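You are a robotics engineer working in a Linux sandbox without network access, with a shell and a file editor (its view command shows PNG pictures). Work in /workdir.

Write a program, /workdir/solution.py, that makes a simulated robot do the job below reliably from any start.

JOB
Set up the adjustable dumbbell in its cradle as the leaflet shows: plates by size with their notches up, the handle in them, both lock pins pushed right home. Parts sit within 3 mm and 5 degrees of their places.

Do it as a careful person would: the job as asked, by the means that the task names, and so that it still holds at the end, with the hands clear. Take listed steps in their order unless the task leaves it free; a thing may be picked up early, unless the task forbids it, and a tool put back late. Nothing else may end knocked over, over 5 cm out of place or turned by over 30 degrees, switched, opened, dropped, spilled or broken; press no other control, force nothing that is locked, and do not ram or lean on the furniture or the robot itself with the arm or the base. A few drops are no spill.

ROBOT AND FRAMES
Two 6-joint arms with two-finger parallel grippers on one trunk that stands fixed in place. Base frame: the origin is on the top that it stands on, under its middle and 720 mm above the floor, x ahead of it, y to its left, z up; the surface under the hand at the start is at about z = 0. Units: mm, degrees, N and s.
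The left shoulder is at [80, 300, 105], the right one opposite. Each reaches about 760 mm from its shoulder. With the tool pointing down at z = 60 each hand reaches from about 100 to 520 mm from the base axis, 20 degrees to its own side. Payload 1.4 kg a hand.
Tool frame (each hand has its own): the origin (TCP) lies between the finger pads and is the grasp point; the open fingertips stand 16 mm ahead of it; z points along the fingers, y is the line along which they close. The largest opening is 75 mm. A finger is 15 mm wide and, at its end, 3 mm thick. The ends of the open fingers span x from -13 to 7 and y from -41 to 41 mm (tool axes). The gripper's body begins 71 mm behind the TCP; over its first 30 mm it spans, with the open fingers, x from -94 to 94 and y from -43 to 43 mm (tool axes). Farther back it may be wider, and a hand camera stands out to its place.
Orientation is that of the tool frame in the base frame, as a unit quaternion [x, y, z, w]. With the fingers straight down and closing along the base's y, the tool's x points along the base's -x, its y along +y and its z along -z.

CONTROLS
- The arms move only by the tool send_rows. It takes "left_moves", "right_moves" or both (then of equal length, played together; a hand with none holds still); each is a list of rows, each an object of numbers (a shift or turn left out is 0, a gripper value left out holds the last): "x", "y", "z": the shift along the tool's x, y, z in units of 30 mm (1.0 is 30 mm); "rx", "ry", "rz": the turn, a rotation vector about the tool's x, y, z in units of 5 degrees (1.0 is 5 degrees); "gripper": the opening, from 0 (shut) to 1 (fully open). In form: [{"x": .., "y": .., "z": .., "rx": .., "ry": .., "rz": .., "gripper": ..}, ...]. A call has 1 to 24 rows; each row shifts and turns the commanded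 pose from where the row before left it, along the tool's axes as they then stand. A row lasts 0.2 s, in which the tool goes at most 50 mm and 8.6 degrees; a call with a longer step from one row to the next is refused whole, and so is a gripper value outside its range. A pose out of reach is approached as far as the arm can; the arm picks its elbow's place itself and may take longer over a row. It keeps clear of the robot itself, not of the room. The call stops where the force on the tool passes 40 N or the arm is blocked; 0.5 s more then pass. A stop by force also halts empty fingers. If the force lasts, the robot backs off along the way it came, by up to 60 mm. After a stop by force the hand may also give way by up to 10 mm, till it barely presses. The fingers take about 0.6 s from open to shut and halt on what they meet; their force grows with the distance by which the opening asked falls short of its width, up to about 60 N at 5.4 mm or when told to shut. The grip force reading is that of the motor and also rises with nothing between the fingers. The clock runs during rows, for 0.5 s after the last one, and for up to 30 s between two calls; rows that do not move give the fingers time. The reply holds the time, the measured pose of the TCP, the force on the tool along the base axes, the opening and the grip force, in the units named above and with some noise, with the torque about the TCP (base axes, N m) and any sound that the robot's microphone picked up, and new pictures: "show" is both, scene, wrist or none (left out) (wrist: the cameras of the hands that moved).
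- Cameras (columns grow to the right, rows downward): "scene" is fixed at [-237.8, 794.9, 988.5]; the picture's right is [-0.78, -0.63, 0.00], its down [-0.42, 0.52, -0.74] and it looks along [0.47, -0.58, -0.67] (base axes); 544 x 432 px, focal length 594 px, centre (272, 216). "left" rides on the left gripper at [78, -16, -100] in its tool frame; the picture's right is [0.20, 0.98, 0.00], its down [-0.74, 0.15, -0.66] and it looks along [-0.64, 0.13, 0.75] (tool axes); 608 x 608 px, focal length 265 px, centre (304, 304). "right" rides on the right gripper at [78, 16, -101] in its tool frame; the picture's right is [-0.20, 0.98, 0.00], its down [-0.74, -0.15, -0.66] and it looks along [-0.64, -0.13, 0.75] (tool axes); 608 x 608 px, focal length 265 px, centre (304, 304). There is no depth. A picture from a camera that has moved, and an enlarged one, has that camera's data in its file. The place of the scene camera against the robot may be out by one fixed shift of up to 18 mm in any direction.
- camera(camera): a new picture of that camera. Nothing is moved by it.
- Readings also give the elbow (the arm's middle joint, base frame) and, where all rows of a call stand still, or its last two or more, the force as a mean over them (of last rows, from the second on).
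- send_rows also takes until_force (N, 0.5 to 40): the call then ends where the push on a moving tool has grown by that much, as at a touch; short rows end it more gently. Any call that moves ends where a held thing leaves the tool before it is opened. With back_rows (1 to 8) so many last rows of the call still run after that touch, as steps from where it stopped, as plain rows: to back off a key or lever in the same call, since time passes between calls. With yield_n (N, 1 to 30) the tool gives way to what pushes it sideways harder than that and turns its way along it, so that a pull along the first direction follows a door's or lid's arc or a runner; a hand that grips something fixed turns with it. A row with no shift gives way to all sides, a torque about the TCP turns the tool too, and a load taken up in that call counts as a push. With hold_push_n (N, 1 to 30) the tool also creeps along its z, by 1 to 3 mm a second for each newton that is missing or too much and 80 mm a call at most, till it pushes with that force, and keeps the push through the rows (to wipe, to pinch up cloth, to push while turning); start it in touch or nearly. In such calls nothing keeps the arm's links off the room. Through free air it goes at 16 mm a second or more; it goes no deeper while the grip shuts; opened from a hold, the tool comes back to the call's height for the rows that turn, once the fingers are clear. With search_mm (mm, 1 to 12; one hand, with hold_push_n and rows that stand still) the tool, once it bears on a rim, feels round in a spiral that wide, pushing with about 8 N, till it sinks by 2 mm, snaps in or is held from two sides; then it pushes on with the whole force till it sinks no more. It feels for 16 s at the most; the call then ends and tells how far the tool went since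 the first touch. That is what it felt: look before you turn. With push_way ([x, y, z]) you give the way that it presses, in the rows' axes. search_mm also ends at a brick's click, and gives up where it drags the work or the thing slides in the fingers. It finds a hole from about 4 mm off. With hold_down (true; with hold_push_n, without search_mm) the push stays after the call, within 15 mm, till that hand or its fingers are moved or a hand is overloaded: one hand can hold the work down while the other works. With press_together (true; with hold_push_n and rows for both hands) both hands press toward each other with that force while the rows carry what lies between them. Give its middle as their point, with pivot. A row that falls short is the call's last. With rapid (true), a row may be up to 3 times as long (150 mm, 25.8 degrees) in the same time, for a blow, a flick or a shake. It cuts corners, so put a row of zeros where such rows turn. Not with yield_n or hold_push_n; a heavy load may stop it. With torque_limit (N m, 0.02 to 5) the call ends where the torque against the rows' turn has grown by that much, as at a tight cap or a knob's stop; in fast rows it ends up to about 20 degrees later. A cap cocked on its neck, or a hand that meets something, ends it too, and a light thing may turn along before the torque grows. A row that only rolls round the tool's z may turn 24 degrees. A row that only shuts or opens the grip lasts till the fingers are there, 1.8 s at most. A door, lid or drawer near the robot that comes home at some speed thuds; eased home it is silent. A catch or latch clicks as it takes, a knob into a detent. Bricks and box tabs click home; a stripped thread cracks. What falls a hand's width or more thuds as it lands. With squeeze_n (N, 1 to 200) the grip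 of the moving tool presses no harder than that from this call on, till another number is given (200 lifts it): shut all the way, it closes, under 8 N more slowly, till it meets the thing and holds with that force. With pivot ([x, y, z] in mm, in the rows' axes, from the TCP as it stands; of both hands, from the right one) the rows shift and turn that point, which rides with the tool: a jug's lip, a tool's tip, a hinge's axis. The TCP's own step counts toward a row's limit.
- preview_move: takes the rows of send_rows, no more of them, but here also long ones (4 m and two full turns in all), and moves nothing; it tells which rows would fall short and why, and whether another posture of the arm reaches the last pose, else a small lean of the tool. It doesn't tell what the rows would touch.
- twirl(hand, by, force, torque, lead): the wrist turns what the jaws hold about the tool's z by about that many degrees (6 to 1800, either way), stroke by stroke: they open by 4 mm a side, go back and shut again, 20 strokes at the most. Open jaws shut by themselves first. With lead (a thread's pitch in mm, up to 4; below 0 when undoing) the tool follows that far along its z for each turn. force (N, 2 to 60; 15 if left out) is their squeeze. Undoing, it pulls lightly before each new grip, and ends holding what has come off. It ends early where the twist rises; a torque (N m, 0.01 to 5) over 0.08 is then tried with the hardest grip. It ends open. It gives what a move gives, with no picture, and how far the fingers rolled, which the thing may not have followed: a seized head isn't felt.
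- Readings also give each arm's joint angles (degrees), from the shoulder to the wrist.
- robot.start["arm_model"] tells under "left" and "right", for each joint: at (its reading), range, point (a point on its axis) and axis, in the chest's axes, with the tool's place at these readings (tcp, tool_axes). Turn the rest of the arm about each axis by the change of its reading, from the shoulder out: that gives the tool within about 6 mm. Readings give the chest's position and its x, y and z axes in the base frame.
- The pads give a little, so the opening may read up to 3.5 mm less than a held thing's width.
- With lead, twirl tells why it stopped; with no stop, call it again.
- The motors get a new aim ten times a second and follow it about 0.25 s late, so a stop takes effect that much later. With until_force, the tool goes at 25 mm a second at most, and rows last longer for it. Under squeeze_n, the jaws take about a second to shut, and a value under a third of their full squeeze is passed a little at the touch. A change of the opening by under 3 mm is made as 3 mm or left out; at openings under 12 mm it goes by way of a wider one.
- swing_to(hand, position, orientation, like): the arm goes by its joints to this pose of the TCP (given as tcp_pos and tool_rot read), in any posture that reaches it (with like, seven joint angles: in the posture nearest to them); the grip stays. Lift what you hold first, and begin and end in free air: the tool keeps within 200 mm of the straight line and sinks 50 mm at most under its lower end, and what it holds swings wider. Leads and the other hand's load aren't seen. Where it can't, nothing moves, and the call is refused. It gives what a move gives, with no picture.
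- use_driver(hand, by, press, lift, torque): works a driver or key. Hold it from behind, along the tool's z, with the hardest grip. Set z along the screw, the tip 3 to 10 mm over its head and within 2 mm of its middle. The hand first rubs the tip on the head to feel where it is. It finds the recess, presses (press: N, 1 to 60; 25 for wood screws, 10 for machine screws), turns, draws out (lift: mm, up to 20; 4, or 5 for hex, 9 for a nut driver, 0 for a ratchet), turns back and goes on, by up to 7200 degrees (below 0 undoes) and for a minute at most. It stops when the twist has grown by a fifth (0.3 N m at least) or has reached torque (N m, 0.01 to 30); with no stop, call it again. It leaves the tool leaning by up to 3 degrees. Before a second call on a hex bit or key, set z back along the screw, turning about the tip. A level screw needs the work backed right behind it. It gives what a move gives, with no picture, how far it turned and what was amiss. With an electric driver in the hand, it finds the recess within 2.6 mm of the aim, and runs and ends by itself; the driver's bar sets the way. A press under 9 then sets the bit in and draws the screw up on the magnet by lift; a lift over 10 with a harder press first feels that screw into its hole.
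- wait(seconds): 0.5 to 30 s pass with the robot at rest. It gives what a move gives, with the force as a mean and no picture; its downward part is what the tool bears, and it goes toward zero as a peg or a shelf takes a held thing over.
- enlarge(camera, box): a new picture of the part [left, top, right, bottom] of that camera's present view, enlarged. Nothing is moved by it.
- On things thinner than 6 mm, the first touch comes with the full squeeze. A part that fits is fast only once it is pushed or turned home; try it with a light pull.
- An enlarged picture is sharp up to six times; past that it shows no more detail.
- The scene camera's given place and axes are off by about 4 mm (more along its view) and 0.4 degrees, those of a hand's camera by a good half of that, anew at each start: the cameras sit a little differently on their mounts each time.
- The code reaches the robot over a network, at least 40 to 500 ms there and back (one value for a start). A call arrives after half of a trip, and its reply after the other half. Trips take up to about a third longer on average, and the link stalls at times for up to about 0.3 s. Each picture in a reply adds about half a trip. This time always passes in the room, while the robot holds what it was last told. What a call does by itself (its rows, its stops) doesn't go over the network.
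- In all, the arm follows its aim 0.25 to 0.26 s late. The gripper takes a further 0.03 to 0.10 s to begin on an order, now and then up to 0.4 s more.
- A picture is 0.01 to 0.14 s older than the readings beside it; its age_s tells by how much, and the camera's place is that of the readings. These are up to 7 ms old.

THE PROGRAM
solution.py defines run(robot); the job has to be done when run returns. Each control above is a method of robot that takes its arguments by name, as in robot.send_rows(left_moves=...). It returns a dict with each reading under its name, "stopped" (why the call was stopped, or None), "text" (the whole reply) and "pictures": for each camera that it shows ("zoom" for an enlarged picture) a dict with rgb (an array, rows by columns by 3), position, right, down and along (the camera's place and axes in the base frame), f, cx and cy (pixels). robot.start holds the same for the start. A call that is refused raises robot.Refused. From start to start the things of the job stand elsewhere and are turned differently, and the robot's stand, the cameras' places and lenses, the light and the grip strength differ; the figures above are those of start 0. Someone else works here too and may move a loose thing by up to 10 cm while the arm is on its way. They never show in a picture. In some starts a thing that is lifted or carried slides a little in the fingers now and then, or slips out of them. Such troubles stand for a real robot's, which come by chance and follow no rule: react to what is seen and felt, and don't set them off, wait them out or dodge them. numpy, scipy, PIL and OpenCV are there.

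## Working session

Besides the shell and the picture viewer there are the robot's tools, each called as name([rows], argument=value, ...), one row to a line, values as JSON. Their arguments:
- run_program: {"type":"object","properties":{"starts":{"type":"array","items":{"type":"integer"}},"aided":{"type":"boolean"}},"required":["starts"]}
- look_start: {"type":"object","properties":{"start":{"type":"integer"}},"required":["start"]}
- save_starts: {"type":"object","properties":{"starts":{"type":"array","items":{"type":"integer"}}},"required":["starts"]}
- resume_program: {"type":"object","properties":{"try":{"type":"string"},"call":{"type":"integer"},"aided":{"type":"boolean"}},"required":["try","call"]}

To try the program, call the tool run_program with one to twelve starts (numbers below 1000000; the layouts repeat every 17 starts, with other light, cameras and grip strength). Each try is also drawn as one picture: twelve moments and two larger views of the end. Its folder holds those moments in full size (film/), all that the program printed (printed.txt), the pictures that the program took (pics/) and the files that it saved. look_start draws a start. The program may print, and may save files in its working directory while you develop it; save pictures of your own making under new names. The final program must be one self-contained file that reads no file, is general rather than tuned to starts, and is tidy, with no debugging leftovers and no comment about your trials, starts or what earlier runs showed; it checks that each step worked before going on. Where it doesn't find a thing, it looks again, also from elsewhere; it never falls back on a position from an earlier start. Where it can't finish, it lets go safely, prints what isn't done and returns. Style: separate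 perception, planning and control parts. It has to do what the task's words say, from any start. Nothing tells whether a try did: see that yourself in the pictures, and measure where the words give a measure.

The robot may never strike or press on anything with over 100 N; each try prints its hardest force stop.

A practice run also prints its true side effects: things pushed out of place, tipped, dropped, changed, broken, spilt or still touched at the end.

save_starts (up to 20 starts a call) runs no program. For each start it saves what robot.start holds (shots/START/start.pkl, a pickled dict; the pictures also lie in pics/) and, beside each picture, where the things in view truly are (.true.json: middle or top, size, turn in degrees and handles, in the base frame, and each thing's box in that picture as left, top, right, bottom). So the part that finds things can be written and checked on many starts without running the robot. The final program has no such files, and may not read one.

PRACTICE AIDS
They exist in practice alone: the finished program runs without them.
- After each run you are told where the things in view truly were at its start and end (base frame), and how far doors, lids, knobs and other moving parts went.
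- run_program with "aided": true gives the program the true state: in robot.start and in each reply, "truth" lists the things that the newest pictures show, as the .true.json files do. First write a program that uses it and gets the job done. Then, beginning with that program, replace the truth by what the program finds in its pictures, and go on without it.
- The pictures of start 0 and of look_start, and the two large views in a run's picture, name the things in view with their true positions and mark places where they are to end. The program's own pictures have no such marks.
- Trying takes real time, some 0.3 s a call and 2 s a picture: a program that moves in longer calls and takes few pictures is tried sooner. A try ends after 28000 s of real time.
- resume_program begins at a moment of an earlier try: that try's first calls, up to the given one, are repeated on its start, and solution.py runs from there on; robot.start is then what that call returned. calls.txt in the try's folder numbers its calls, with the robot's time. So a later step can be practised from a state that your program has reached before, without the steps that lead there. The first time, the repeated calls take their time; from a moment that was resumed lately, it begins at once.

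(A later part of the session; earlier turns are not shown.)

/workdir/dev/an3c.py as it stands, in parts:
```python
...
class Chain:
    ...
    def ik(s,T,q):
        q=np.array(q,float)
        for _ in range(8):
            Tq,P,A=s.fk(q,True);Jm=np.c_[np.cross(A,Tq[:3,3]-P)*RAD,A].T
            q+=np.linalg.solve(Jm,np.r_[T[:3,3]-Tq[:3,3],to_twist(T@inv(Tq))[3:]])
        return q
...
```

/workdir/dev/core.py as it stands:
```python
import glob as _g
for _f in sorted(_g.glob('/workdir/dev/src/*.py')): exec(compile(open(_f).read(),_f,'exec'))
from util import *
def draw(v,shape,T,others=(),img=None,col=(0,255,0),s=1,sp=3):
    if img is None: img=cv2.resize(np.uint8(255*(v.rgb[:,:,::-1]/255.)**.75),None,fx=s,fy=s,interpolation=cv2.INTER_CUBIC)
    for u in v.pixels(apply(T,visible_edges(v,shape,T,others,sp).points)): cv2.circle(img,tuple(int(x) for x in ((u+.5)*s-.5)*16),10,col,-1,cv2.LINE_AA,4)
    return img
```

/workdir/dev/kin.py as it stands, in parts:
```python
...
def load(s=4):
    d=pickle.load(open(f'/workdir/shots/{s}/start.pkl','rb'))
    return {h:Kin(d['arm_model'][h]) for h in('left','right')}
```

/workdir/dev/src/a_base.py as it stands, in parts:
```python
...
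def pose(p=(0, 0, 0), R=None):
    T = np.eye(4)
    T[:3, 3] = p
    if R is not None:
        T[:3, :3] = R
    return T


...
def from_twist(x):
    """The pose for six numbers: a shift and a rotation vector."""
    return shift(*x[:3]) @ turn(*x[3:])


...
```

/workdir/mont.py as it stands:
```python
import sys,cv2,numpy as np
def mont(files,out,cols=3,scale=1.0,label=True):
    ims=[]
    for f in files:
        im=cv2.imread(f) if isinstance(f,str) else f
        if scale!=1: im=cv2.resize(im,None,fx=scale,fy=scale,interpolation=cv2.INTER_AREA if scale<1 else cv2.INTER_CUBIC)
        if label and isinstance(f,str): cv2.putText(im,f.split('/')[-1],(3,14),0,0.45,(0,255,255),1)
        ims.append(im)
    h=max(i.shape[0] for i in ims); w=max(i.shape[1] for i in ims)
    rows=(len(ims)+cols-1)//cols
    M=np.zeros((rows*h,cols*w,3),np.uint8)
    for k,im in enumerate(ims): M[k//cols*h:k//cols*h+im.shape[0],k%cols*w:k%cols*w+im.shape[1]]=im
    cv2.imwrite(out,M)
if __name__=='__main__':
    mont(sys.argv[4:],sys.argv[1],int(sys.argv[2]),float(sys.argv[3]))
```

```bash
cd /workdir/dev; export OMP_NUM_THREADS=1 OPENBLAS_NUM_THREADS=1
cat > an3d.py <<'E'
from an3c import *
for run in ['006_start7','006_start9','006_start13']:
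    st=pickle.load(open(f'../runs/{run}/start.pkl','rb'));log=pickle.load(open(f'../runs/{run}/log.pkl','rb'))
    for h in('left','right'):
        K=Chain(st['arm_model'][h])
        def go(x,show=False):
            q=np.array(st[h+'_joint angles'])[J];C=pose(st[h+'_tcp_pos'],Rotation.from_quat(st[h+'_tool_rot']).as_matrix())@from_twist(x);E=[];D=[]
            for n,name,kw,o in log:
                if name=='send_rows' and h+'_moves' in kw:
                    for r in kw[h+'_moves']: C=C@from_twist([r['x']*30,r['y']*30,r['z']*30,r['rx']*5,r['ry']*5,r['rz']*5])
                    Tr=pose(o[h+'_tcp_pos'],Rotation.from_quat(o[h+'_tool_rot']).as_matrix());q1=K.ik(Tr,np.array(o[h+'_joint angles'])[J]);c=K.ik(C,q1)
                    E.append(c-q1);D.append(q1-q);q=q1
                    if show: print(n,E[-1],D[-1])
            E=np.array(E);D=np.array(D);res=[];rr=[]
            for i in range(6):
                m=np.abs(D[:,i])>.25;A=np.c_[np.ones(m.sum()),np.sign(D[m,i])];y=np.linalg.lstsq(A,E[m,i],rcond=None)[0];res.append([*y,np.std(E[m,i]-A@y)])
            return np.array(res).T
        print(run,h,*go(np.zeros(6),run=='006_start9' and h=='left'))
E
python3 an3d.py
```

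```text
006_start7 left [ 0.05 -0.19 -0.18  0.07  0.14  0.06] [0.28 0.59 0.58 0.41 0.43 0.36] [0.14 0.26 0.32 0.36 0.23 0.22]
006_start7 right [ 0.04  0.02 -0.17 -0.1  -0.03  0.1 ] [0.22 0.73 0.59 0.41 0.39 0.49] [0.2  0.2  0.53 0.35 0.17 0.25]
1 [ 0.04 -0.59  0.5  -0.69  0.2   0.35] [  0.5  -29.1   21.28 -12.11   0.65   0.02]
2 [ 0.19  0.18 -0.39 -0.44  0.2   0.4 ] [27.07  6.59  4.98 -9.   10.76 32.95]
4 [ 0.29  0.53 -0.57 -0.44  0.38 -0.43] [  8.56   6.72 -12.21  -1.17   1.86  -6.18]
6 [-0.31 -0.7   0.61  0.3  -0.3   0.38] [-4.5  -4.11  7.02  4.5  -4.31  1.47]
8 [ 0.22  0.5  -0.65  0.4   0.61  0.59] [ 12.74   4.58 -11.42   8.94   8.93  11.55]
10 [-0.36  0.58 -0.58  0.44 -0.7  -0.45] [-13.61   6.43  -5.59  -0.89  -4.04 -12.99]
12 [ 0.32  0.35 -0.31 -0.05  0.68  0.43] [13.09  1.22 -2.08  1.94  6.13 19.64]
14 [-0.45 -0.84  0.54 -0.41 -0.71 -0.53] [ -0.48 -15.93  22.08 -11.01  -0.93 -12.09]
16 [-0.33  0.35 -0.29  0.16 -0.56  0.58] [ -2.67  12.12 -20.57   9.5   -1.97   3.56]
18 [-0.4  -0.43  0.27  0.08 -0.57 -0.09] [-6.46 -9.9  14.1   0.62 -3.02  0.37]
20 [ 0.39  0.3  -0.4  -0.8   0.43  0.15] [13.49  4.74 -7.02 -2.62  7.95 12.15]
22 [-0.2  -0.12  0.22 -0.3  -0.18 -0.47] [ -9.96  -0.63   4.68  -4.21  -9.01 -14.4 ]
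23 [-0.33 -0.62  0.09 -0.21 -0.5  -0.38] [-0.42 -0.07  0.79 -0.3   0.16 -0.63]
25 [-0.32 -0.65  0.1  -0.19 -0.5  -0.37] [-0.57 -0.54  0.64 -0.23 -0.16 -0.56]
27 [-0.38 -0.67  0.46 -0.52 -0.7  -0.52] [-0.5  -0.53  0.28  0.13  0.03 -0.4 ]
29 [ 0.06 -0.08 -0.34 -0.06 -0.35  0.14] [ 0.12 -0.04  0.16 -0.26 -0.18 -0.1 ]
31 [ 0.22  0.3  -0.6  -0.03 -0.36  0.43] [ 0.4   0.18 -0.4   0.18  0.18  0.25]
33 [ 0.24  0.52 -0.69  0.3  -0.12  0.46] [ 0.53  0.35 -0.58 -0.12 -0.08  0.51]
35 [ 0.3   0.52 -0.77  0.53  0.1   0.62] [ 0.48  0.58 -0.61 -0.02 -0.06  0.37]
37 [-0.04  0.59 -0.83  0.54 -0.09  0.19] [-0.09  0.6  -0.7  -0.    0.06  0.01]
39 [-0.2   0.67 -0.81  0.65 -0.19 -0.04] [-0.27  0.59 -0.8  -0.09 -0.02 -0.18]
41 [-0.27  0.63 -0.79  0.58 -0.32 -0.22] [-0.34  0.72 -0.8   0.09  0.01 -0.22]
43 [-0.01  0.    0.05  0.43 -0.22  0.15] [ 0.15 -0.06 -0.05  0.13  0.03  0.03]
45 [ 0.13 -0.73  0.38  0.2  -0.11  0.32] [0.28 0.05 0.44 0.22 0.01 0.24]
47 [ 0.16 -0.88  0.55  0.18 -0.07  0.46] [ 0.39 -0.51  0.59  0.01  0.09  0.28]
49 [ 0.14 -0.69  0.41  0.2   0.02  0.44] [ 0.46 -0.85  0.89 -0.02  0.04  0.45]
51 [ 0.22 -0.75 -0.47  0.4   0.19  0.52] [-0.08  0.1  -0.08  0.72 -0.17 -0.09]
53 [ 0.23 -0.69 -0.6   0.48  0.19  0.54] [-0.02 -0.01 -0.83  0.84 -0.   -0.02]
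55 [ 0.24 -0.66 -0.54  0.39  0.19  0.54] [-0.    0.03 -1.04  1.01 -0.   -0.  ]
57 [ 0.22 -0.63  0.29 -0.31  0.21  0.54] [ 0.02 -0.09  0.15 -0.22 -0.02  0.  ]
59 [ 0.21 -0.73  0.61 -0.53  0.21  0.53] [ 0.01  0.05  0.65 -0.7   0.    0.01]
61 [ 0.11 -0.64  0.32 -0.43  0.09  0.44] [ 0.1  -0.13  1.23 -1.01  0.12  0.09]
63 [ 0.19 -0.6   0.38 -0.52  0.1   0.4 ] [-0.08 -0.05  0.88 -0.83 -0.01  0.04]
65 [-0.21 -0.6  -0.02  0.48 -0.36 -0.36] [-12.47  -8.91   5.78  -0.48 -18.61 -53.86]
67 [-0.25  0.2   0.21  0.1  -0.59 -0.27] [ -3.05   4.7    6.17  -3.02 -18.89 -45.31]
69 [-0.07  0.29 -0.54  0.38  0.69  0.11] [-1.25  0.05 -0.91  5.15  8.35 -0.02]
71 [-0.47  0.7   0.24 -0.13 -0.89 -0.7 ] [-1.93  0.48  0.23 -3.4  -5.23 -9.22]
73 [-0.4   0.38 -0.66  0.47 -0.9  -0.53] [-6.55  2.6  -0.95  5.78 -4.33 -7.06]
75 [ 0.23  0.57 -0.8   0.56  0.29 -0.04] [10.88  2.39 -6.49 -0.36  5.47 11.08]
77 [ 0.42  0.21  0.63 -0.64  0.6  -0.34] [ 0.52  0.18  2.9  -1.99  2.51 -0.88]
79 [-0.38 -0.58 -0.58  0.37  0.2   0.74] [-26.13 -19.86   4.63  12.38   1.     7.  ]
006_start9 left [-0.04 -0.07 -0.17  0.04 -0.07 -0.02] [0.27 0.54 0.45 0.27 0.5  0.42] [0.1  0.17 0.26 0.33 0.21 0.18]
006_start9 right [ 0.04 -0.   -0.15  0.03  0.08 -0.08] [0.31 0.66 0.57 0.38 0.48 0.42] [0.11 0.16 0.26 0.23 0.18 0.16]
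006_start13 left [ 0.07 -0.12 -0.01 -0.05  0.03  0.1 ] [0.32 0.68 0.53 0.45 0.46 0.46] [0.19 0.18 0.34 0.34 0.21 0.14]
006_start13 right [ 0.08 -0.01 -0.14  0.25 -0.01  0.07] [0.3  0.58 0.56 0.38 0.49 0.54] [0.29 0.2  0.35 0.45 0.17 0.28]
```

```bash
cd /workdir; ls; ls dev dev/src runs; cat dev/src/a_base.py dev/src/b_shapes.py
```

```text
dev
mont.py
pics
runs
shots
solution.py
start0
dev:
an3.py
an3_006_start13.pkl
an3_006_start7.pkl
an3_006_start9.pkl
an3b.py
an3c.py
an3d.py
core.py
cr0.pkl
cr1.pkl
cr1.py
cradle_cal.py
e1.py
e2.py
e3.py
kin.py
rect.py
src
util.py
vis0.py
xlib.py

dev/src:
a_base.py
b_shapes.py
c_vision.py

runs:
002_start1
003_start4
004_start4
005_start4
006_start13
006_start7
006_start9
"""Sets up the adjustable dumbbell in its cradle: plates by size, the handle, both lock pins.

The file has four parts: the shapes of the things, perception (fitting those shapes to the
hand cameras' pictures), control (arms with soft, rubbing joints) and planning (the job's steps).
Lengths are in mm, angles in degrees, and a pose is a 4x4 matrix.
"""
from collections import namedtuple

import cv2
import numpy as np
from scipy.spatial.transform import Rotation

RAD = np.pi / 180


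def pose(p=(0, 0, 0), R=None):
    T = np.eye(4)
    T[:3, 3] = p
    if R is not None:
        T[:3, :3] = R
    return T


def turn(x=0.0, y=0.0, z=0.0):
    """The pose that only turns, by a rotation vector."""
    return pose(R=Rotation.from_rotvec([x, y, z], degrees=True).as_matrix())


def shift(x=0.0, y=0.0, z=0.0):
    return pose((x, y, z))


def inv(T):
    return pose(-T[:3, :3].T @ T[:3, 3], T[:3, :3].T)


def apply(T, points):
    return np.asarray(points, float) @ T[:3, :3].T + T[:3, 3]


def from_twist(x):
    """The pose for six numbers: a shift and a rotation vector."""
    return shift(*x[:3]) @ turn(*x[3:])


def to_twist(T):
    return np.r_[T[:3, 3], Rotation.from_matrix(T[:3, :3]).as_rotvec(degrees=True)]


def adjoint(T):
    """Carries a small twist from the frame T to the frame that T is given in."""
    R = T[:3, :3]
    return np.block([[R, np.cross(T[:3, 3], R.T).T * RAD], [np.zeros((3, 3)), R]])


def spread(*sigmas):
    """A twist's covariance from six standard deviations, or from one for shifts and one for turns."""
    return np.diag(np.repeat(sigmas, 6 // len(sigmas)).astype(float) ** 2)


def carried(T, cov):
    return adjoint(T) @ cov @ adjoint(T).T


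def heading(T):
    """The turn about the vertical that brings the base's y axis to the y axis of T."""
    return np.degrees(np.arctan2(-T[0, 1], T[1, 1]))


# ---------------------------------------------------------------------------------------------
# Shapes. Each thing is a set of prisms along its own y axis, with z up.
# ---------------------------------------------------------------------------------------------

COLOURS = dict(table=(165, 165, 150), grey=(90, 95, 105), red=(140, 35, 40), blue=(30, 50, 125),
               black=(42, 42, 42), steel=(105, 115, 120), orange=(170, 65, 20),
               yellow=(170, 145, 15), wood=(105, 75, 45))
PLATE_RADIUS = dict(red=40.0, blue=46.0, black=52.0)      # in the leaflet's order
PLATE_THICKNESS = 10.0
NOTCH_HALF = 12.0
AXIS_HEIGHT = 62.0
DIVIDER_TOP = 46.0
FIRST_DIVIDER, SLOT_PITCH = 78.0, 14.0
SLOTS = dict(red=(5, 4), blue=(3, 2), black=(1, 0))       # counted from the middle outward
COLLAR_RADIUS = 40.0
HOLE_DROP = 26.0
PIN_LENGTH, KNOB_LENGTH, KNOB_RADIUS = 96.0, 22.0, 12.0


class Shape:
    """Convex prisms, each given as (corners in x and z, y from, y to, colour)."""

    def __init__(self, prisms):
        normals, offsets, first, starts, ends, tones = [], [], [], [], [], []
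        for corners, y0, y1, colour in prisms:
            q = np.array(corners, float)
            y0, y1 = sorted((y0, y1))
            side = np.roll(q, -1, 0) - q
            n = np.c_[side[:, 1], -side[:, 0]] / np.linalg.norm(side, axis=1)[:, None]
            n *= np.sign(n[0] @ (q[0] - q.mean(0)))
            first.append(len(normals))
            normals += [(a, 0, b) for a, b in n] + [(0, -1, 0), (0, 1, 0)]
            offsets += list((n * q).sum(1)) + [-y0, y1]
            low = np.c_[q[:, 0], np.full(len(q), y0), q[:, 1]]
            high = low + [0, y1 - y0, 0]
            starts += [low, high, low]
            ends += [np.roll(low, -1, 0), np.roll(high, -1, 0), high]
            tones.append(np.log(COLOURS[colour]))
        self.normals, self.offsets = np.array(normals, float), np.array(offsets, float)
        self.first, self.tones = np.array(first), np.array(tones)
        self.starts, self.ends = np.vstack(starts), np.vstack(ends)
        self.prism_of = np.repeat(np.arange(len(first)), np.diff(np.r_[first, len(normals)]))

    def edge_points(self, spacing):
        """Points along all edges, and the edges' directions there."""
        span = self.ends - self.starts
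        length = np.linalg.norm(span, axis=1)
        count = np.maximum(1, (length / spacing).astype(int))
        edge = np.repeat(np.arange(len(count)), count)
        part = (np.arange(len(edge)) - np.repeat(np.cumsum(count) - count, count) + 0.5) / count[edge]
        return self.starts[edge] + span[edge] * part[:, None], (span / length[:, None])[edge]

    def trace(self, T, rays):
        """Depth, normal and tone where rays from the origin first meet the shape at pose T."""
        normals = self.normals @ T[:3, :3].T
        slope = (rays @ normals.T).astype(np.float32)
        slope[np.abs(slope) < 1e-9] = 1e-9
        t = (self.offsets + normals @ T[:3, 3]).astype(np.float32) / slope
        entering = np.where(slope < 0, t, -np.inf)
        near = np.maximum.reduceat(entering, self.first, 1)
        far = np.minimum.reduceat(np.where(slope > 0, t, np.inf), self.first, 1)
        near = np.where((near < far) & (near > 0), near, np.inf)
        prism = near.argmin(1)
        face = np.where(self.prism_of == prism[:, None], entering, -np.inf).argmax(1)
        return near.min(1), normals[face], self.tones[prism]


def rectangle(x0, x1, z0, z1):
    return [(x0, z0), (x1, z0), (x1, z1), (x0, z1)]


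def polygon(radius, sides):
    """A regular polygon that stands on a flat; the radius is that of its flats."""
    a = (np.arange(sides) + 0.5) * 2 * np.pi / sides
    return np.c_[np.sin(a), np.cos(a)] * radius / np.cos(np.pi / sides)


def cradle_shape():
    """The origin is on the bench, under the cradle's middle."""
    half, base = 56.3, 7.3
    prisms = [(rectangle(-60, 60, 0, base), -180, 180, 'grey')]
    seats = [(COLLAR_RADIUS, 52.7, 78), (52, 78, 106), (46, 106, 134), (40, 134, 163.5)]
    for end in (-1, 1):
        for radius, y0, y1 in seats:
            floor, flat = AXIS_HEIGHT - radius, 0.425 * radius
            prisms.append((rectangle(-half, half, base, floor), end * y0, end * y1, 'grey'))
            for side in (-1, 1):
                cheek = [(flat, floor), (half, floor), (half, floor + 18.3), (flat + 18.3, floor + 18.3)]
                prisms.append((np.array(cheek) * [side, 1], end * y0, end * y1, 'grey'))
        for k in range(7):
            y = end * (FIRST_DIVIDER + k * SLOT_PITCH)
            for side in (-1, 1):
                wall = rectangle(side * 17.4, side * half, base, DIVIDER_TOP)
                prisms.append((wall, y - 1.45, y + 1.45, 'grey'))
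    return Shape(prisms)


def plate_shape(colour):
    """An octagon with its notch up; the origin is its middle."""
    r, n, h = PLATE_RADIUS[colour], NOTCH_HALF, PLATE_THICKNESS / 2
    a = r * np.tan(np.pi / 8)
    prong = np.array([(n, -r), (a, -r), (r, -a), (r, a), (a, r), (n + 2, r), (n, r - 3)])
    throat = np.array([(0, -r), (n, -r), (n, -3), (8.5, -8.5), (0, -n)])
    return Shape([(part * [side, 1], -h, h, colour) for side in (-1, 1)
                  for part in (prong, throat[[0, 1, 3, 4]], throat[[1, 2, 3]])])


def handle_shape():
    """The origin is the middle of the grip."""
    prisms = [(polygon(14, 20), -55, 55, 'orange')]
    for end in (-1, 1):
        prisms += [(polygon(COLLAR_RADIUS, 8), end * 55, end * 75, 'black'),
                   (polygon(10, 20), end * 75, end * 162, 'steel')]
    return Shape(prisms)


def pin_shape():
    """The origin is where the shaft leaves the knob; the shaft points along -y."""
    return Shape([(polygon(KNOB_RADIUS - 0.2, 20), 0, KNOB_LENGTH, 'yellow'),
                  (polygon(4, 16), 5 - PIN_LENGTH, 0, 'steel'),
                  (polygon(2.3, 8), -PIN_LENGTH, 5 - PIN_LENGTH, 'steel')])


CRADLE, HANDLE, PIN = cradle_shape(), handle_shape(), pin_shape()
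PLATES = {colour: plate_shape(colour) for colour in PLATE_RADIUS}
```

```bash
cd /workdir; cat dev/src/c_vision.py dev/core.py dev/util.py
```

```text
# ---------------------------------------------------------------------------------------------
# Perception: fitting shapes to the edges in a picture.
# ---------------------------------------------------------------------------------------------

Edges = namedtuple('Edges', 'points directions contrast')    # in the shape's own frame
Fit = namedtuple('Fit', 'pose cov support count')             # pose in the camera's frame


class View:
    """One picture with its camera's data."""

    def __init__(self, picture):
        self.rgb = np.ascontiguousarray(picture['rgb'])
        self.f = float(picture['f'])
        self.centre = np.array([picture['cx'], picture['cy']], float) - 0.5
        axes = np.c_[picture['right'], picture['down'], picture['along']]
        self.reported = pose(picture['position'], Rotation.from_matrix(axes).as_matrix())
        self.size = np.array(self.rgb.shape[1::-1])
        self.free = np.ones(self.rgb.shape[:2], np.uint8)
        self.tone = np.log(cv2.GaussianBlur(self.rgb.astype(np.float32), (0, 0), 0.7) + 12)

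    def pixels(self, points):
        return points[..., :2] / np.maximum(points[..., 2:], 1e-3) * self.f + self.centre

    def rays(self, pixels):
        return np.c_[(pixels - self.centre) / self.f, np.ones(len(pixels))]

    def across(self, points, directions):
        """Unit vectors in the picture at right angles to the edges."""
        along = self.pixels(points + 0.1 * directions) - self.pixels(points)
        along /= np.linalg.norm(along, axis=-1, keepdims=True) + 1e-12
        return along[..., ::-1] * [-1, 1]

    def sees(self, points):
        px = self.pixels(points)
        inside = (points[:, 2] > 20) & (px > 4).all(1) & (px < self.size - 5).all(1)
        inside[inside] = self.free[px[inside, 1].astype(int), px[inside, 0].astype(int)] > 0
        return inside

    def hide(self, points, margin):
        """Rules out the part of the picture that the hull of these points covers."""
        hull = cv2.convexHull(np.int32(np.clip(self.pixels(points), -5000, 5000)))
        cv2.fillConvexPoly(self.free, hull, 0)
        cv2.polylines(self.free, [hull], True, 0, 2 * margin)


def read_at(image, pixels):
    px = pixels.astype(np.float32)
    return cv2.remap(image, px[..., 0], px[..., 1], cv2.INTER_LINEAR, borderMode=cv2.BORDER_REPLICATE)


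def trace_bodies(bodies, rays):
    depth, normal = np.full(len(rays), np.inf), np.zeros((len(rays), 3))
    tone = np.tile(np.log(COLOURS['table']), (len(rays), 1))
    for shape, T in bodies:
        d, n, t = shape.trace(T, rays)
        nearer = d < depth
        depth[nearer], normal[nearer], tone[nearer] = d[nearer], n[nearer], t[nearer]
    return depth, normal, tone


def visible_edges(view, shape, T, others, spacing):
    """The edge points that should show, each with the step in tone expected across it."""
    points, directions = shape.edge_points(spacing)
    bodies = [(shape, T), *others]
    keep = np.flatnonzero(view.sees(apply(T, points)))
    P = apply(T, points[keep])
    front = trace_bodies(bodies, P / P[:, 2:])[0] > P[:, 2] - 0.3
    keep, P = keep[front], P[front]
    across = view.across(P, directions[keep] @ T[:3, :3].T)
    up = -view.reported[:3, :3].T @ [0, 0, -1]
    tones, clear = [], np.ones(len(P), bool)
    for side in (-1, 1):
        rays = view.rays(view.pixels(P) + side * across * 0.25 * view.f / P[:, 2:])
        depth, normal, tone = trace_bodies(bodies, rays)
        behind = np.minimum(depth - P[:, 2], 15)
        light = np.where(np.isfinite(depth), 0.35 * (normal @ up) - 0.015 * np.maximum(behind - 2, 0), 0.35)
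        tones.append(tone + light[:, None])
        clear &= behind > -3
    contrast = tones[1] - tones[0]
    clear &= np.linalg.norm(contrast, axis=1) > 0.25
    return Edges(points[keep[clear]], directions[keep[clear]], contrast[clear])


def nearest_edges(view, edges, T, reach):
    """For each edge point: the offset to the picture's edge, its weight and its rate with T's twist."""
    P = apply(T, edges.points)
    across = view.across(P, edges.directions @ T[:3, :3].T)
    steps = np.arange(-reach - 1.5, reach + 1.6, 0.5)
    line = view.pixels(P)[:, None] + steps[:, None] * across[:, None]
    along = (across[:, ::-1] * [1, -1])[:, None]
    profile = sum(read_at(view.tone, line + k * along) for k in (-1.5, 0, 1.5)) / 3
    way = edges.contrast / np.linalg.norm(edges.contrast, axis=1)[:, None]
    profile = np.einsum('nkc,nc->nk', profile, way)
    slope, steps = profile[:, 2:] - profile[:, :-2], steps[1:-1]
    inner = slope[:, 1:-1]
    peaks = (inner >= slope[:, :-2]) & (inner > slope[:, 2:]) & (inner > 0)
    merit = np.where(peaks, inner * np.exp(-(steps[1:-1] / reach) ** 2), 0)
    row, best = np.arange(len(P)), merit.argmax(1) + 1
    a, b, c = slope[row, best - 1], slope[row, best], slope[row, best + 1]
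    offset = steps[best] + 0.25 * np.clip((a - c) / np.minimum(a - 2 * b + c, -1e-6), -1, 1)
    weight = np.where(merit.max(1) > 0, np.clip((b - 0.02) / 0.08, 0, 1), 0)
    pull = np.c_[across, -(across * P[:, :2]).sum(1) / P[:, 2]] * view.f / P[:, 2:] @ T[:3, :3]
    return offset, weight, np.c_[pull, np.cross(edges.points, pull) * RAD]


EDGE_NOISE = 2.0     # px; far above a single point's scatter, as neighbours err together


def refine(view, shape, T, prior, cov, others, reaches, spacing=3.0):
    """Pulls the pose T onto the picture's edges, held by the prior pose and its covariance."""
    hold = np.linalg.inv(cov)
    for k, reach in enumerate(reaches):
        if k % 2 == 0:
            edges = visible_edges(view, shape, T, others, spacing)
        if len(edges.points) < 12:
            return Fit(T, cov, 0.0, 0)
        offset, weight, rate = nearest_edges(view, edges, T, reach)
        away, step = to_twist(inv(prior) @ T), np.zeros(6)
        for _ in range(6):
            w = weight / (1 + ((offset - rate @ step) / (0.4 * reach)) ** 2) ** 2 / EDGE_NOISE ** 2
            information = rate.T @ (rate * w[:, None]) + hold
            step = np.linalg.solve(information, rate.T @ (w * offset) - hold @ away)
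        T = T @ from_twist(step)
    support = np.mean(weight * np.exp(-((offset - rate @ step) / 1.2) ** 2))
    return Fit(T, np.linalg.inv(information), float(support), len(offset))


def search(view, edges, T, cov, rng, keep):
    """Poses drawn round T, bred on ever sharper pictures; returns the best few that differ."""
    root = np.linalg.cholesky(cov)
    P = apply(T, edges.points)
    across = view.across(P, edges.directions @ T[:3, :3].T)
    strength = np.linalg.norm(edges.contrast, axis=1)
    rate = nearest_edges(view, edges, T, 1)[2] @ root
    reach = np.sqrt((rate ** 2).sum(1).mean())
    stiffness = rate.T @ rate / len(rate)
    draws = rng.standard_normal((6000, 6)) * 1.2
    for blur in [b for b in (16, 11, 8, 5.5, 4, 2.8) if b < reach / 2] + [2, 1.4]:
        odds = strength ** (3 if blur > 3 else 1)
        use = rng.choice(len(P), 140, p=odds / odds.sum())
        twists = draws @ root.T
        turned = Rotation.from_rotvec(twists[:, 3:], degrees=True).as_matrix()
        moved = edges.points[use] @ turned.transpose(0, 2, 1) + twists[:, None, :3]
        px = view.pixels(apply(T, moved))
        image = cv2.GaussianBlur(view.tone, (0, 0), 0.6 * blur)
        step = read_at(image, px + 0.8 * blur * across[use]) - read_at(image, px - 0.8 * blur * across[use])
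        along = np.einsum('pnc,nc->pn', step, edges.contrast[use] / strength[use, None])
        astray = np.sqrt(np.maximum((step ** 2).sum(2) - along ** 2, 0))
        inside = ((px > 0) & (px < view.size)).all(2)
        agreement = np.tanh(2 * (along - 0.7 * astray) / strength[use]) * inside
        merit = agreement.mean(1) - 0.004 * (draws ** 2).sum(1)
        best = draws[np.argsort(-merit)[:60]]
        jitter = np.linalg.cholesky(np.linalg.inv(stiffness / (0.7 * blur) ** 2 + 4 * np.eye(6)))
        draws = np.vstack([best, best[rng.integers(60, size=2400)] + rng.standard_normal((2400, 6)) @ jitter.T])
    chosen = []
    for draw in best:
        if all((draw - other) @ stiffness @ (draw - other) > 9 for other in chosen):
            chosen.append(draw)
    return [T @ from_twist(root @ draw) for draw in chosen[:keep]]


def locate(view, shape, prior, cov, others=(), enough=0.6, tries=2):
    """Where a shape lies in the camera's frame, given a prior pose and the covariance of its twist."""
    best = refine(view, shape, prior, prior, cov, others, (5, 4, 3, 2, 2))
    rng = np.random.default_rng(0)
    for _ in range(tries):
        if best.support >= enough:
            break
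        edges = visible_edges(view, shape, prior, others, 3.0)
        if len(edges.points) < 12:
            break
        for start in search(view, edges, prior, cov, rng, 3):
            fit = refine(view, shape, start, prior, cov, others, (5, 4, 3, 3, 2, 2))
            best = max(best, fit, key=lambda f: f.support)
    return best


import glob as _g
for _f in sorted(_g.glob('/workdir/dev/src/*.py')): exec(compile(open(_f).read(),_f,'exec'))
from util import *
def draw(v,shape,T,others=(),img=None,col=(0,255,0),s=1,sp=3):
    if img is None: img=cv2.resize(np.uint8(255*(v.rgb[:,:,::-1]/255.)**.75),None,fx=s,fy=s,interpolation=cv2.INTER_CUBIC)
    for u in v.pixels(apply(T,visible_edges(v,shape,T,others,sp).points)): cv2.circle(img,tuple(int(x) for x in ((u+.5)*s-.5)*16),10,col,-1,cv2.LINE_AA,4)
    return img
import json,cv2,numpy as np,sys,glob,pickle
sys.path.insert(0,'/workdir')
from mont import mont
np.set_printoptions(precision=2,suppress=True,linewidth=200)
def loadpic(f):
    d=json.load(open(f[:-4]+'.json'));d={k:(np.array(v) if isinstance(v,list) else v) for k,v in d.items()}
    d['rgb']=cv2.imread(f)[:,:,::-1].copy();return d
def ray(p,u,v): return p['along']+p['right']*(u-p['cx'])/p['f']+p['down']*(v-p['cy'])/p['f']
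def onz(p,u,v,z):
    r=ray(p,u,v);return p['position']+r*(z-p['position'][2])/r[2]
```

```bash
cd /workdir; cat dev/xlib.py dev/an3c.py dev/kin.py; cat dev/e3.py
```

```text
import numpy as np,pickle,json
from scipy.spatial.transform import Rotation as Rot
np.set_printoptions(precision=2,suppress=True,linewidth=200)
DOWN=np.diag([-1.,1,-1])
def ori(yaw=0,pitch=0,roll=0):
    return Rot.from_euler('ZYX',[yaw,-pitch,roll],degrees=True).as_matrix()@DOWN
def ypr(R):
    e=Rot.from_matrix(R@DOWN).as_euler('ZYX',degrees=True); return np.array([e[0],-e[1],e[2]])
class X:
    def __init__(s,robot):
        s.r=robot;s.last=robot.start;s.n=0;s.log=[]
    def call(s,name,**k):
        o=getattr(s.r,name)(**k);s.n+=1
        if 'left_tcp_pos' in o or 'right_tcp_pos' in o: s.last={**s.last,**o}
        s.log.append((s.n,name,k,{a:b for a,b in o.items() if a!='pictures'}))
        return o
    def save(s): pickle.dump(s.log,open('log.pkl','wb'))
    def pose(s,h): return np.array(s.last[h+'_tcp_pos']),Rot.from_quat(s.last[h+'_tool_rot']).as_matrix()
    def rows(s,R0,dp,R1,step=25,astep=6,grip=None):
        rv=Rot.from_matrix(R0.T@R1).as_rotvec(degrees=True)
        n=int(min(24,max(1,np.ceil(np.linalg.norm(dp)/step),np.ceil(np.linalg.norm(rv)/astep))))
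        out=[];R=R0
        for i in range(n):
            d=R.T@dp/n/30;r=rv/n/5
            row=dict(x=d[0],y=d[1],z=d[2],rx=r[0],ry=r[1],rz=r[2]);row={a:float(b) for a,b in row.items()}
            if grip is not None: row['gripper']=grip
            out.append(row);R=R@Rot.from_rotvec(rv/n,degrees=True).as_matrix()
        return out
    def st(s,h,tag=''):
        p,R=s.pose(h);L=s.last
        print(s.n,tag,h,'t',L['time'],'p',p,'ypr',ypr(R),'F',L[h+'_contact_force'],'w',L[h+'_width'],'g',L[h+'_gripper_force'],'stop',L['stopped'])
    def goto(s,h,p,R=None,step=25,grip=None,**k):
        p0,R0=s.pose(h)
        if R is None:R=R0
        o=s.call('send_rows',**{h+'_moves':s.rows(R0,np.array(p,float)-p0,R,step,grip=grip)},**k)
        s.st(h,'goto %s'%np.array(p));return o
    def by(s,h,d,step=25,**k):
        p0,R0=s.pose(h)
        o=s.call('send_rows',**{h+'_moves':s.rows(R0,np.array(d,float),R0,step)},**k)
        s.st(h,'by %s moved %s'%(np.array(d),s.pose(h)[0]-p0));return o
    def grip(s,h,g,**k):
        o=s.call('send_rows',**{h+'_moves':[{'gripper':g}]},**k);s.st(h,'grip');return o
    def cam(s,h): return s.call('camera',camera=h)
    def zoom(s,h,box): return s.call('enlarge',camera=h,box=[float(b) for b in box])
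from core import *
from scipy.optimize import least_squares
J=[0,1,3,4,5,6]
class Chain:
    def __init__(s,m):
        s.at=np.array(m['at'])[J];s.pt=(np.array(m['point'])+[0,0,105])[J];s.ax=np.array(m['axis'])[J];s.ax/=np.linalg.norm(s.ax,axis=1)[:,None]
        s.T=pose(np.array(m['tcp'])+[0,0,105],Rotation.from_matrix(np.array(m['tool_axes']).T).as_matrix())
    def fk(s,q,full=False):
        T=np.eye(4);P=[];A=[]
        for i in range(6):
            P.append(apply(T,s.pt[i]));A.append(T[:3,:3]@s.ax[i]);R=turn(*(s.ax[i]*(q[i]-s.at[i])));R[:3,3]=s.pt[i]-R[:3,:3]@s.pt[i];T=T@R
        T=T@s.T
        return (T,np.array(P),np.array(A)) if full else T
    def ik(s,T,q):
        q=np.array(q,float)
        for _ in range(8):
            Tq,P,A=s.fk(q,True);Jm=np.c_[np.cross(A,Tq[:3,3]-P)*RAD,A].T
            q+=np.linalg.solve(Jm,np.r_[T[:3,3]-Tq[:3,3],to_twist(T@inv(Tq))[3:]])
        return q
if __name__=='__main__':
  for run in ['006_start7','006_start9','006_start13']:
    out=pickle.load(open(f'an3_{run}.pkl','rb'));st=pickle.load(open(f'../runs/{run}/start.pkl','rb'));log=pickle.load(open(f'../runs/{run}/log.pkl','rb'))
    for h in('left','right'):
        K=Chain(st['arm_model'][h]);O=[o for o in out if o['h']==h]
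        q=np.array(st[h+'_joint angles'])[J];C=pose(st[h+'_tcp_pos'],np.diag([-1.,1,-1]));E=[];D=[];qs={};play={};pl=np.zeros(6)
        for n,name,kw,o in log:
            if name=='send_rows' and h+'_moves' in kw:
                for r in kw[h+'_moves']: C=C@from_twist([r['x']*30,r['y']*30,r['z']*30,r['rx']*5,r['ry']*5,r['rz']*5])
                Tr=pose(o[h+'_tcp_pos'],Rotation.from_quat(o[h+'_tool_rot']).as_matrix());q1=np.array(o[h+'_joint angles'])[J];c=K.ik(C,q1)
                E.append(c-q1);D.append(q1-q);pl=np.clip(pl+(q1-q)/.15,-1,1);q=q1
            play[n]=pl
        E=np.array(E);D=np.array(D);res=[]
        for i in range(6):
            m=np.abs(D[:,i])>.25;A=np.c_[np.ones(m.sum()),np.sign(D[m,i])];x=np.linalg.lstsq(A,E[m,i],rcond=None)[0];res.append([*x,np.std(E[m,i]-A@x)])
        print(run,h,'bias,delta,rms',*np.array(res).T)
        X0=inv(O[0]['Tr'])@O[0]['Tc']
        for o in O:
            o['qq']=K.ik(o['Tr'],o['q'][J]);T,P,A=K.fk(o['qq'],True);o['g']=np.cross(P[5]*.5+T[:3,3]*.5-P,[0,0,-1]).__mul__(A).sum(1)/300;o['g2']=(np.cross(P[2]-P,[0,0,-1])*A).sum(1)/300
            o['L']=np.linalg.cholesky(np.linalg.inv(o['cov']+carried(inv(o['T'])@inv(X0),spread(.3,.1)))).T
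        for use in [(0,0),(1,0),(1,1)]:
            def f(x,raw=False):
                r=[];W=pose((345,-20,0))@from_twist([x[6],x[7],0,0,0,x[8]]);X=X0@from_twist(x[9:15])
                for o in O:
                    Tt=K.fk(o['qq']+x[:6]+use[0]*(x[15:21]*o['g']+x[27]*o['g2']*[0,1,0,0,0,0])+use[1]*x[21:27]*play[o['n']])
                    e=to_twist(inv(o['T'])@inv(Tt@X)@W);r.append(to_twist(inv(Tt)@W@inv(o['T'])@inv(X)) if raw else o['L']@e)
                if raw: return np.array(r)
                return np.r_[np.concatenate(r),x[:6]/4,x[6:9]/[2,2,.3],x[9:12]/2,x[12:15]/.25,x[15:21]/2,x[21:27]/.3,x[27]/2]
            s=least_squares(f,np.zeros(28));x=s.x
            print('  ',use,'rms',f(x,True).std(0),'b',x[:6],'W',x[6:9],'X',x[9:15],*(['sag',x[15:21],x[27].round(2),'play',x[21:27]] if use[1] else []))
import numpy as np,pickle
from scipy.spatial.transform import Rotation as Rot
from scipy.optimize import least_squares
class Kin:
    def __init__(s,m,chest=(0,0,105.)):
        s.at=np.array(m['at']);s.rng=np.array(m['range']);s.pt=np.array(m['point'])+chest;s.ax=np.array(m['axis'])
        s.tcp=np.array(m['tcp'])+chest;s.R=np.array(m['tool_axes']).T
        s.idx=[0,1,3,4,5,6]
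    def fk(s,q):
        R=np.eye(3);t=np.zeros(3)
        for i in s.idx:
            Ri=Rot.from_rotvec(s.ax[i]/np.linalg.norm(s.ax[i])*np.radians(q[i]-s.at[i])).as_matrix()
            t=t+R@(s.pt[i]-Ri@s.pt[i]);R=R@Ri
        return R@s.tcp+t,R@s.R
    def ik(s,p,R,q0=None):
        q=s.at.copy() if q0 is None else np.array(q0,float)
        def f(x):
            q[s.idx]=x;pp,RR=s.fk(q)
            return np.r_[pp-p,Rot.from_matrix(RR@R.T).as_rotvec()*200]
        r=least_squares(f,q[s.idx])
        q[s.idx]=r.x
        return q,np.abs(r.fun).max(),np.min(np.minimum(q-s.rng[:,0],s.rng[:,1]-q)[s.idx])
DOWN=np.diag([-1.,1,-1])
def ori(yaw=0,pitch=0,roll=0):
    return Rot.from_euler('ZYX',[yaw,-pitch,roll],degrees=True).as_matrix()@DOWN
def load(s=4):
    d=pickle.load(open(f'/workdir/shots/{s}/start.pkl','rb'))
    return {h:Kin(d['arm_model'][h]) for h in('left','right')}
def run(robot):
    x=X(robot);rng=np.random.default_rng(1)
    pickle.dump({k:v for k,v in robot.start.items() if k!='pictures'},open('start.pkl','wb'))
    print(robot.preview_move(left_moves=[{'z':-1}]))
    print(robot.preview_move(left_moves=[{'z':-20}]))
    for h,s in(('left',1),('right',-1)):
        x.goto(h,[350,295*s,165],ori(0,20))
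        yc=-20+s*120
        for i in range(10):
            p=np.array([345,yc,135])+rng.uniform(-1,1,3)*[40,60,30]
            x.goto(h,p,ori(rng.uniform(-8,8),rng.uniform(15,30),rng.uniform(-5,5)));x.cam(h)
        x.goto(h,[335,yc,135],ori(0,20))
        for d in [[0,4,0]]*3+[[0,-4,0]]*4+[[4,0,0]]*3+[[-4,0,0]]*4+[[0,0,4]]*3+[[0,0,-4]]*4: x.by(h,d);x.cam(h)
        x.goto(h,[335,yc+s*60,150],ori(-s*45,20));x.cam(h)
        for i in range(6):
            p=np.array([345,yc+s*70,90])+rng.uniform(-1,1,3)*[10,30,20]
            x.goto(h,p,ori(-s*90+rng.uniform(-5,5),rng.uniform(15,30),rng.uniform(-3,3)));x.cam(h)
        x.goto(h,[300,295*s,165],ori(-s*60,20))
    x.save()
```

```bash
cd /workdir; ls shots/0 shots/0/pics; python3 mont.py pics/m.png 3 1 start0/pics/000_left.png start0/pics/000_right.png start0/pics/000_scene.png; python3 - <<'E'
import pickle
d=pickle.load(open('shots/0/start.pkl','rb'))
print(d.keys())
import json
print(json.dumps(d['arm_model']))
print(open('shots/0/pics/000_left.true.json').read()[:3000])
E
```

```text
shots/0:
pics
start.pkl

shots/0/pics:
000_left.json
000_left.png
000_left.true.json
000_right.json
000_right.png
000_right.true.json
000_scene.json
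000_scene.png
000_scene.true.json
dict_keys(['stopped', 'text', 'time', 'left_tcp_pos', 'left_tool_rot', 'left_contact_force', 'left_wrist_torque', 'left_width', 'left_gripper_force', 'left_joint angles', 'left_elbow', 'right_tcp_pos', 'right_tool_rot', 'right_contact_force', 'right_wrist_torque', 'right_width', 'right_gripper_force', 'right_joint angles', 'right_elbow', 'chest position', 'chest axes', 'pictures', 'arm_model'])
{"left": {"at": [0.5, 25.3, 0.0, 76.47, 79.88, 89.64, 0.61], "range": [[-148.0, 173.0], [-88.0, 118.0], [0.0, 0.0], [2.0, 175.0], [-88.0, 88.0], [2.0, 178.0], [-118.0, 118.0]], "point": [[60.0, 300.0, -40.9], [80.0, 299.8, 0.0], [80.0, 299.8, 0.0], [192.8, 298.8, 238.7], [444.9, 296.6, 247.5], [482.2, 296.3, 172.4], [441.7, 296.5, 138.2]], "axis": [[0.0, 0.0, -1.0], [0.0087, 1.0, 0.0], [0.0, 0.0, 0.0], [0.0087, 1.0, 0.0], [0.0087, 1.0, 0.0], [0.9995, -0.0087, -0.0288], [0.0289, 0.0061, 0.9996]], "slides": [false, false, false, false, false, false, false], "tcp": [394.0, 295.6, 8.6], "tool_axes": [[-0.9996, -0.0019, 0.0289], [-0.0021, 1.0, -0.006], [-0.0289, -0.0061, -0.9996]]}, "right": {"at": [0.51, 26.27, 0.0, 73.79, 81.56, 89.55, 0.64], "range": [[-148.0, 173.0], [-88.0, 118.0], [0.0, 0.0], [2.0, 175.0], [-88.0, 88.0], [2.0, 178.0], [-118.0, 118.0]], "point": [[60.0, -300.0, -40.9], [80.0, -299.8, 0.0], [80.0, -299.8, 0.0], [196.9, -298.8, 236.8], [448.6, -296.5, 253.0], [485.9, -296.2, 177.9], [445.5, -296.3, 143.8]], "axis": [[0.0, 0.0, 1.0], [-0.0089, 1.0, 0.0], [0.0, 0.0, 0.0], [-0.0089, 1.0, 0.0], [-0.0089, 1.0, 0.0], [-0.9996, -0.0089, 0.0284], [-0.0284, 0.0076, -0.9996]], "slides": [false, false, false, false, false, false, false], "tcp": [397.8, -295.2, 14.1], "tool_axes": [[-0.9996, 0.0023, 0.0285], [0.0025, 1.0, 0.0075], [-0.0284, 0.0076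, -0.9996]]}}
{"time_s": 0.0, "things": [{"name": "large weight plate", "centre": [455.0, 312.0, 57.0], "size": [10.0, 104.0, 104.0], "yaw": -90.0, "tilt": 0, "foot_top_z": [5.0, 109.0], "box": [295, 237, 336, 382]}, {"name": "large weight plate", "centre": [455.0, 198.0, 57.0], "size": [10.0, 104.0, 104.0], "yaw": -90.0, "tilt": 0, "foot_top_z": [5.0, 109.0], "box": [107, 212, 189, 333]}, {"name": "medium weight plate", "centre": [455.0, 350.0, 51.0], "size": [10.0, 92.0, 92.0], "yaw": -90.0, "tilt": 0, "foot_top_z": [5.0, 97.0], "box": [334, 249, 388, 370]}, {"name": "medium weight plate", "centre": [455.0, 236.0, 51.0], "size": [10.0, 92.0, 92.0], "yaw": -90.0, "tilt": 0, "foot_top_z": [5.0, 97.0], "box": [191, 226, 230, 350]}, {"name": "small weight plate", "centre": [455.0, 160.0, 45.0], "size": [10.0, 80.0, 80.0], "yaw": -90.0, "tilt": 0, "foot_top_z": [5.0, 85.0], "box": [64, 215, 129, 330]}, {"name": "small weight plate", "centre": [455.0, 274.0, 45.0], "size": [10.0, 80.0, 80.0], "yaw": -90.0, "tilt": 0, "foot_top_z": [5.0, 85.0], "box": [251, 239, 277, 346]}, {"name": "lock pin", "centre": [230.0, 268.0, 12.0], "size": [24.0, 24.0, 118.0], "yaw": -1.0, "tilt": 90, "foot_top_z": [0.0, 24.0]}, {"name": "large weight plate", "centre": [455.0, -390.0, 57.0], "size": [10.0, 104.0, 104.0], "yaw": -90.0, "tilt": 0, "foot_top_z": [5.0, 109.0]}, {"name": "large weight plate", "centre": [455.0, -276.0, 57.0], "size": [10.0, 104.0, 104.0], "yaw": -90.0, "tilt": 0, "foot_top_z": [5.0, 109.0]}, {"name": "medium weight plate", "centre": [455.0, -238.0, 51.0], "size": [10.0, 92.0, 92.0], "yaw": -90.0, "tilt": 0, "foot_top_z": [5.0, 97.0]}, {"name": "medium weight plate", "centre": [455.0, -352.0, 51.0], "size": [10.0, 92.0, 92.0], "yaw": -90.0, "tilt": 0, "foot_top_z": [5.0,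 97.0]}, {"name": "small weight plate", "centre": [455.0, -200.0, 45.0], "size": [10.0, 80.0, 80.0], "yaw": -90.0, "tilt": 0, "foot_top_z": [5.0, 85.0]}, {"name": "small weight plate", "centre": [455.0, -314.0, 45.0], "size": [10.0, 80.0, 80.0], "yaw": -90.0, "tilt": 0, "foot_top_z": [5.0, 85.0]}, {"name": "lock pin", "centre": [230.0, -308.0, 12.0], "size": [24.0, 24.0, 118.0], "yaw": -179.0, "tilt": 90, "foot_top_z": [0.0, 24.0]}, {"name": "dumbbell handle", "centre": [182.0, -49.0, 40.0], "size": [324.0, 80.0, 80.0], "yaw": -88.0, "tilt": 0, "foot_top_z": [0.0, 80.0]}, {"name": "steel handle weight", "centre": [230.0, 495.0, 50.0], "size": [12.0, 12.0, 90.0], "yaw": -90.0, "tilt": 0, "foot_top_z": [5.0, 95.0]}]}
```

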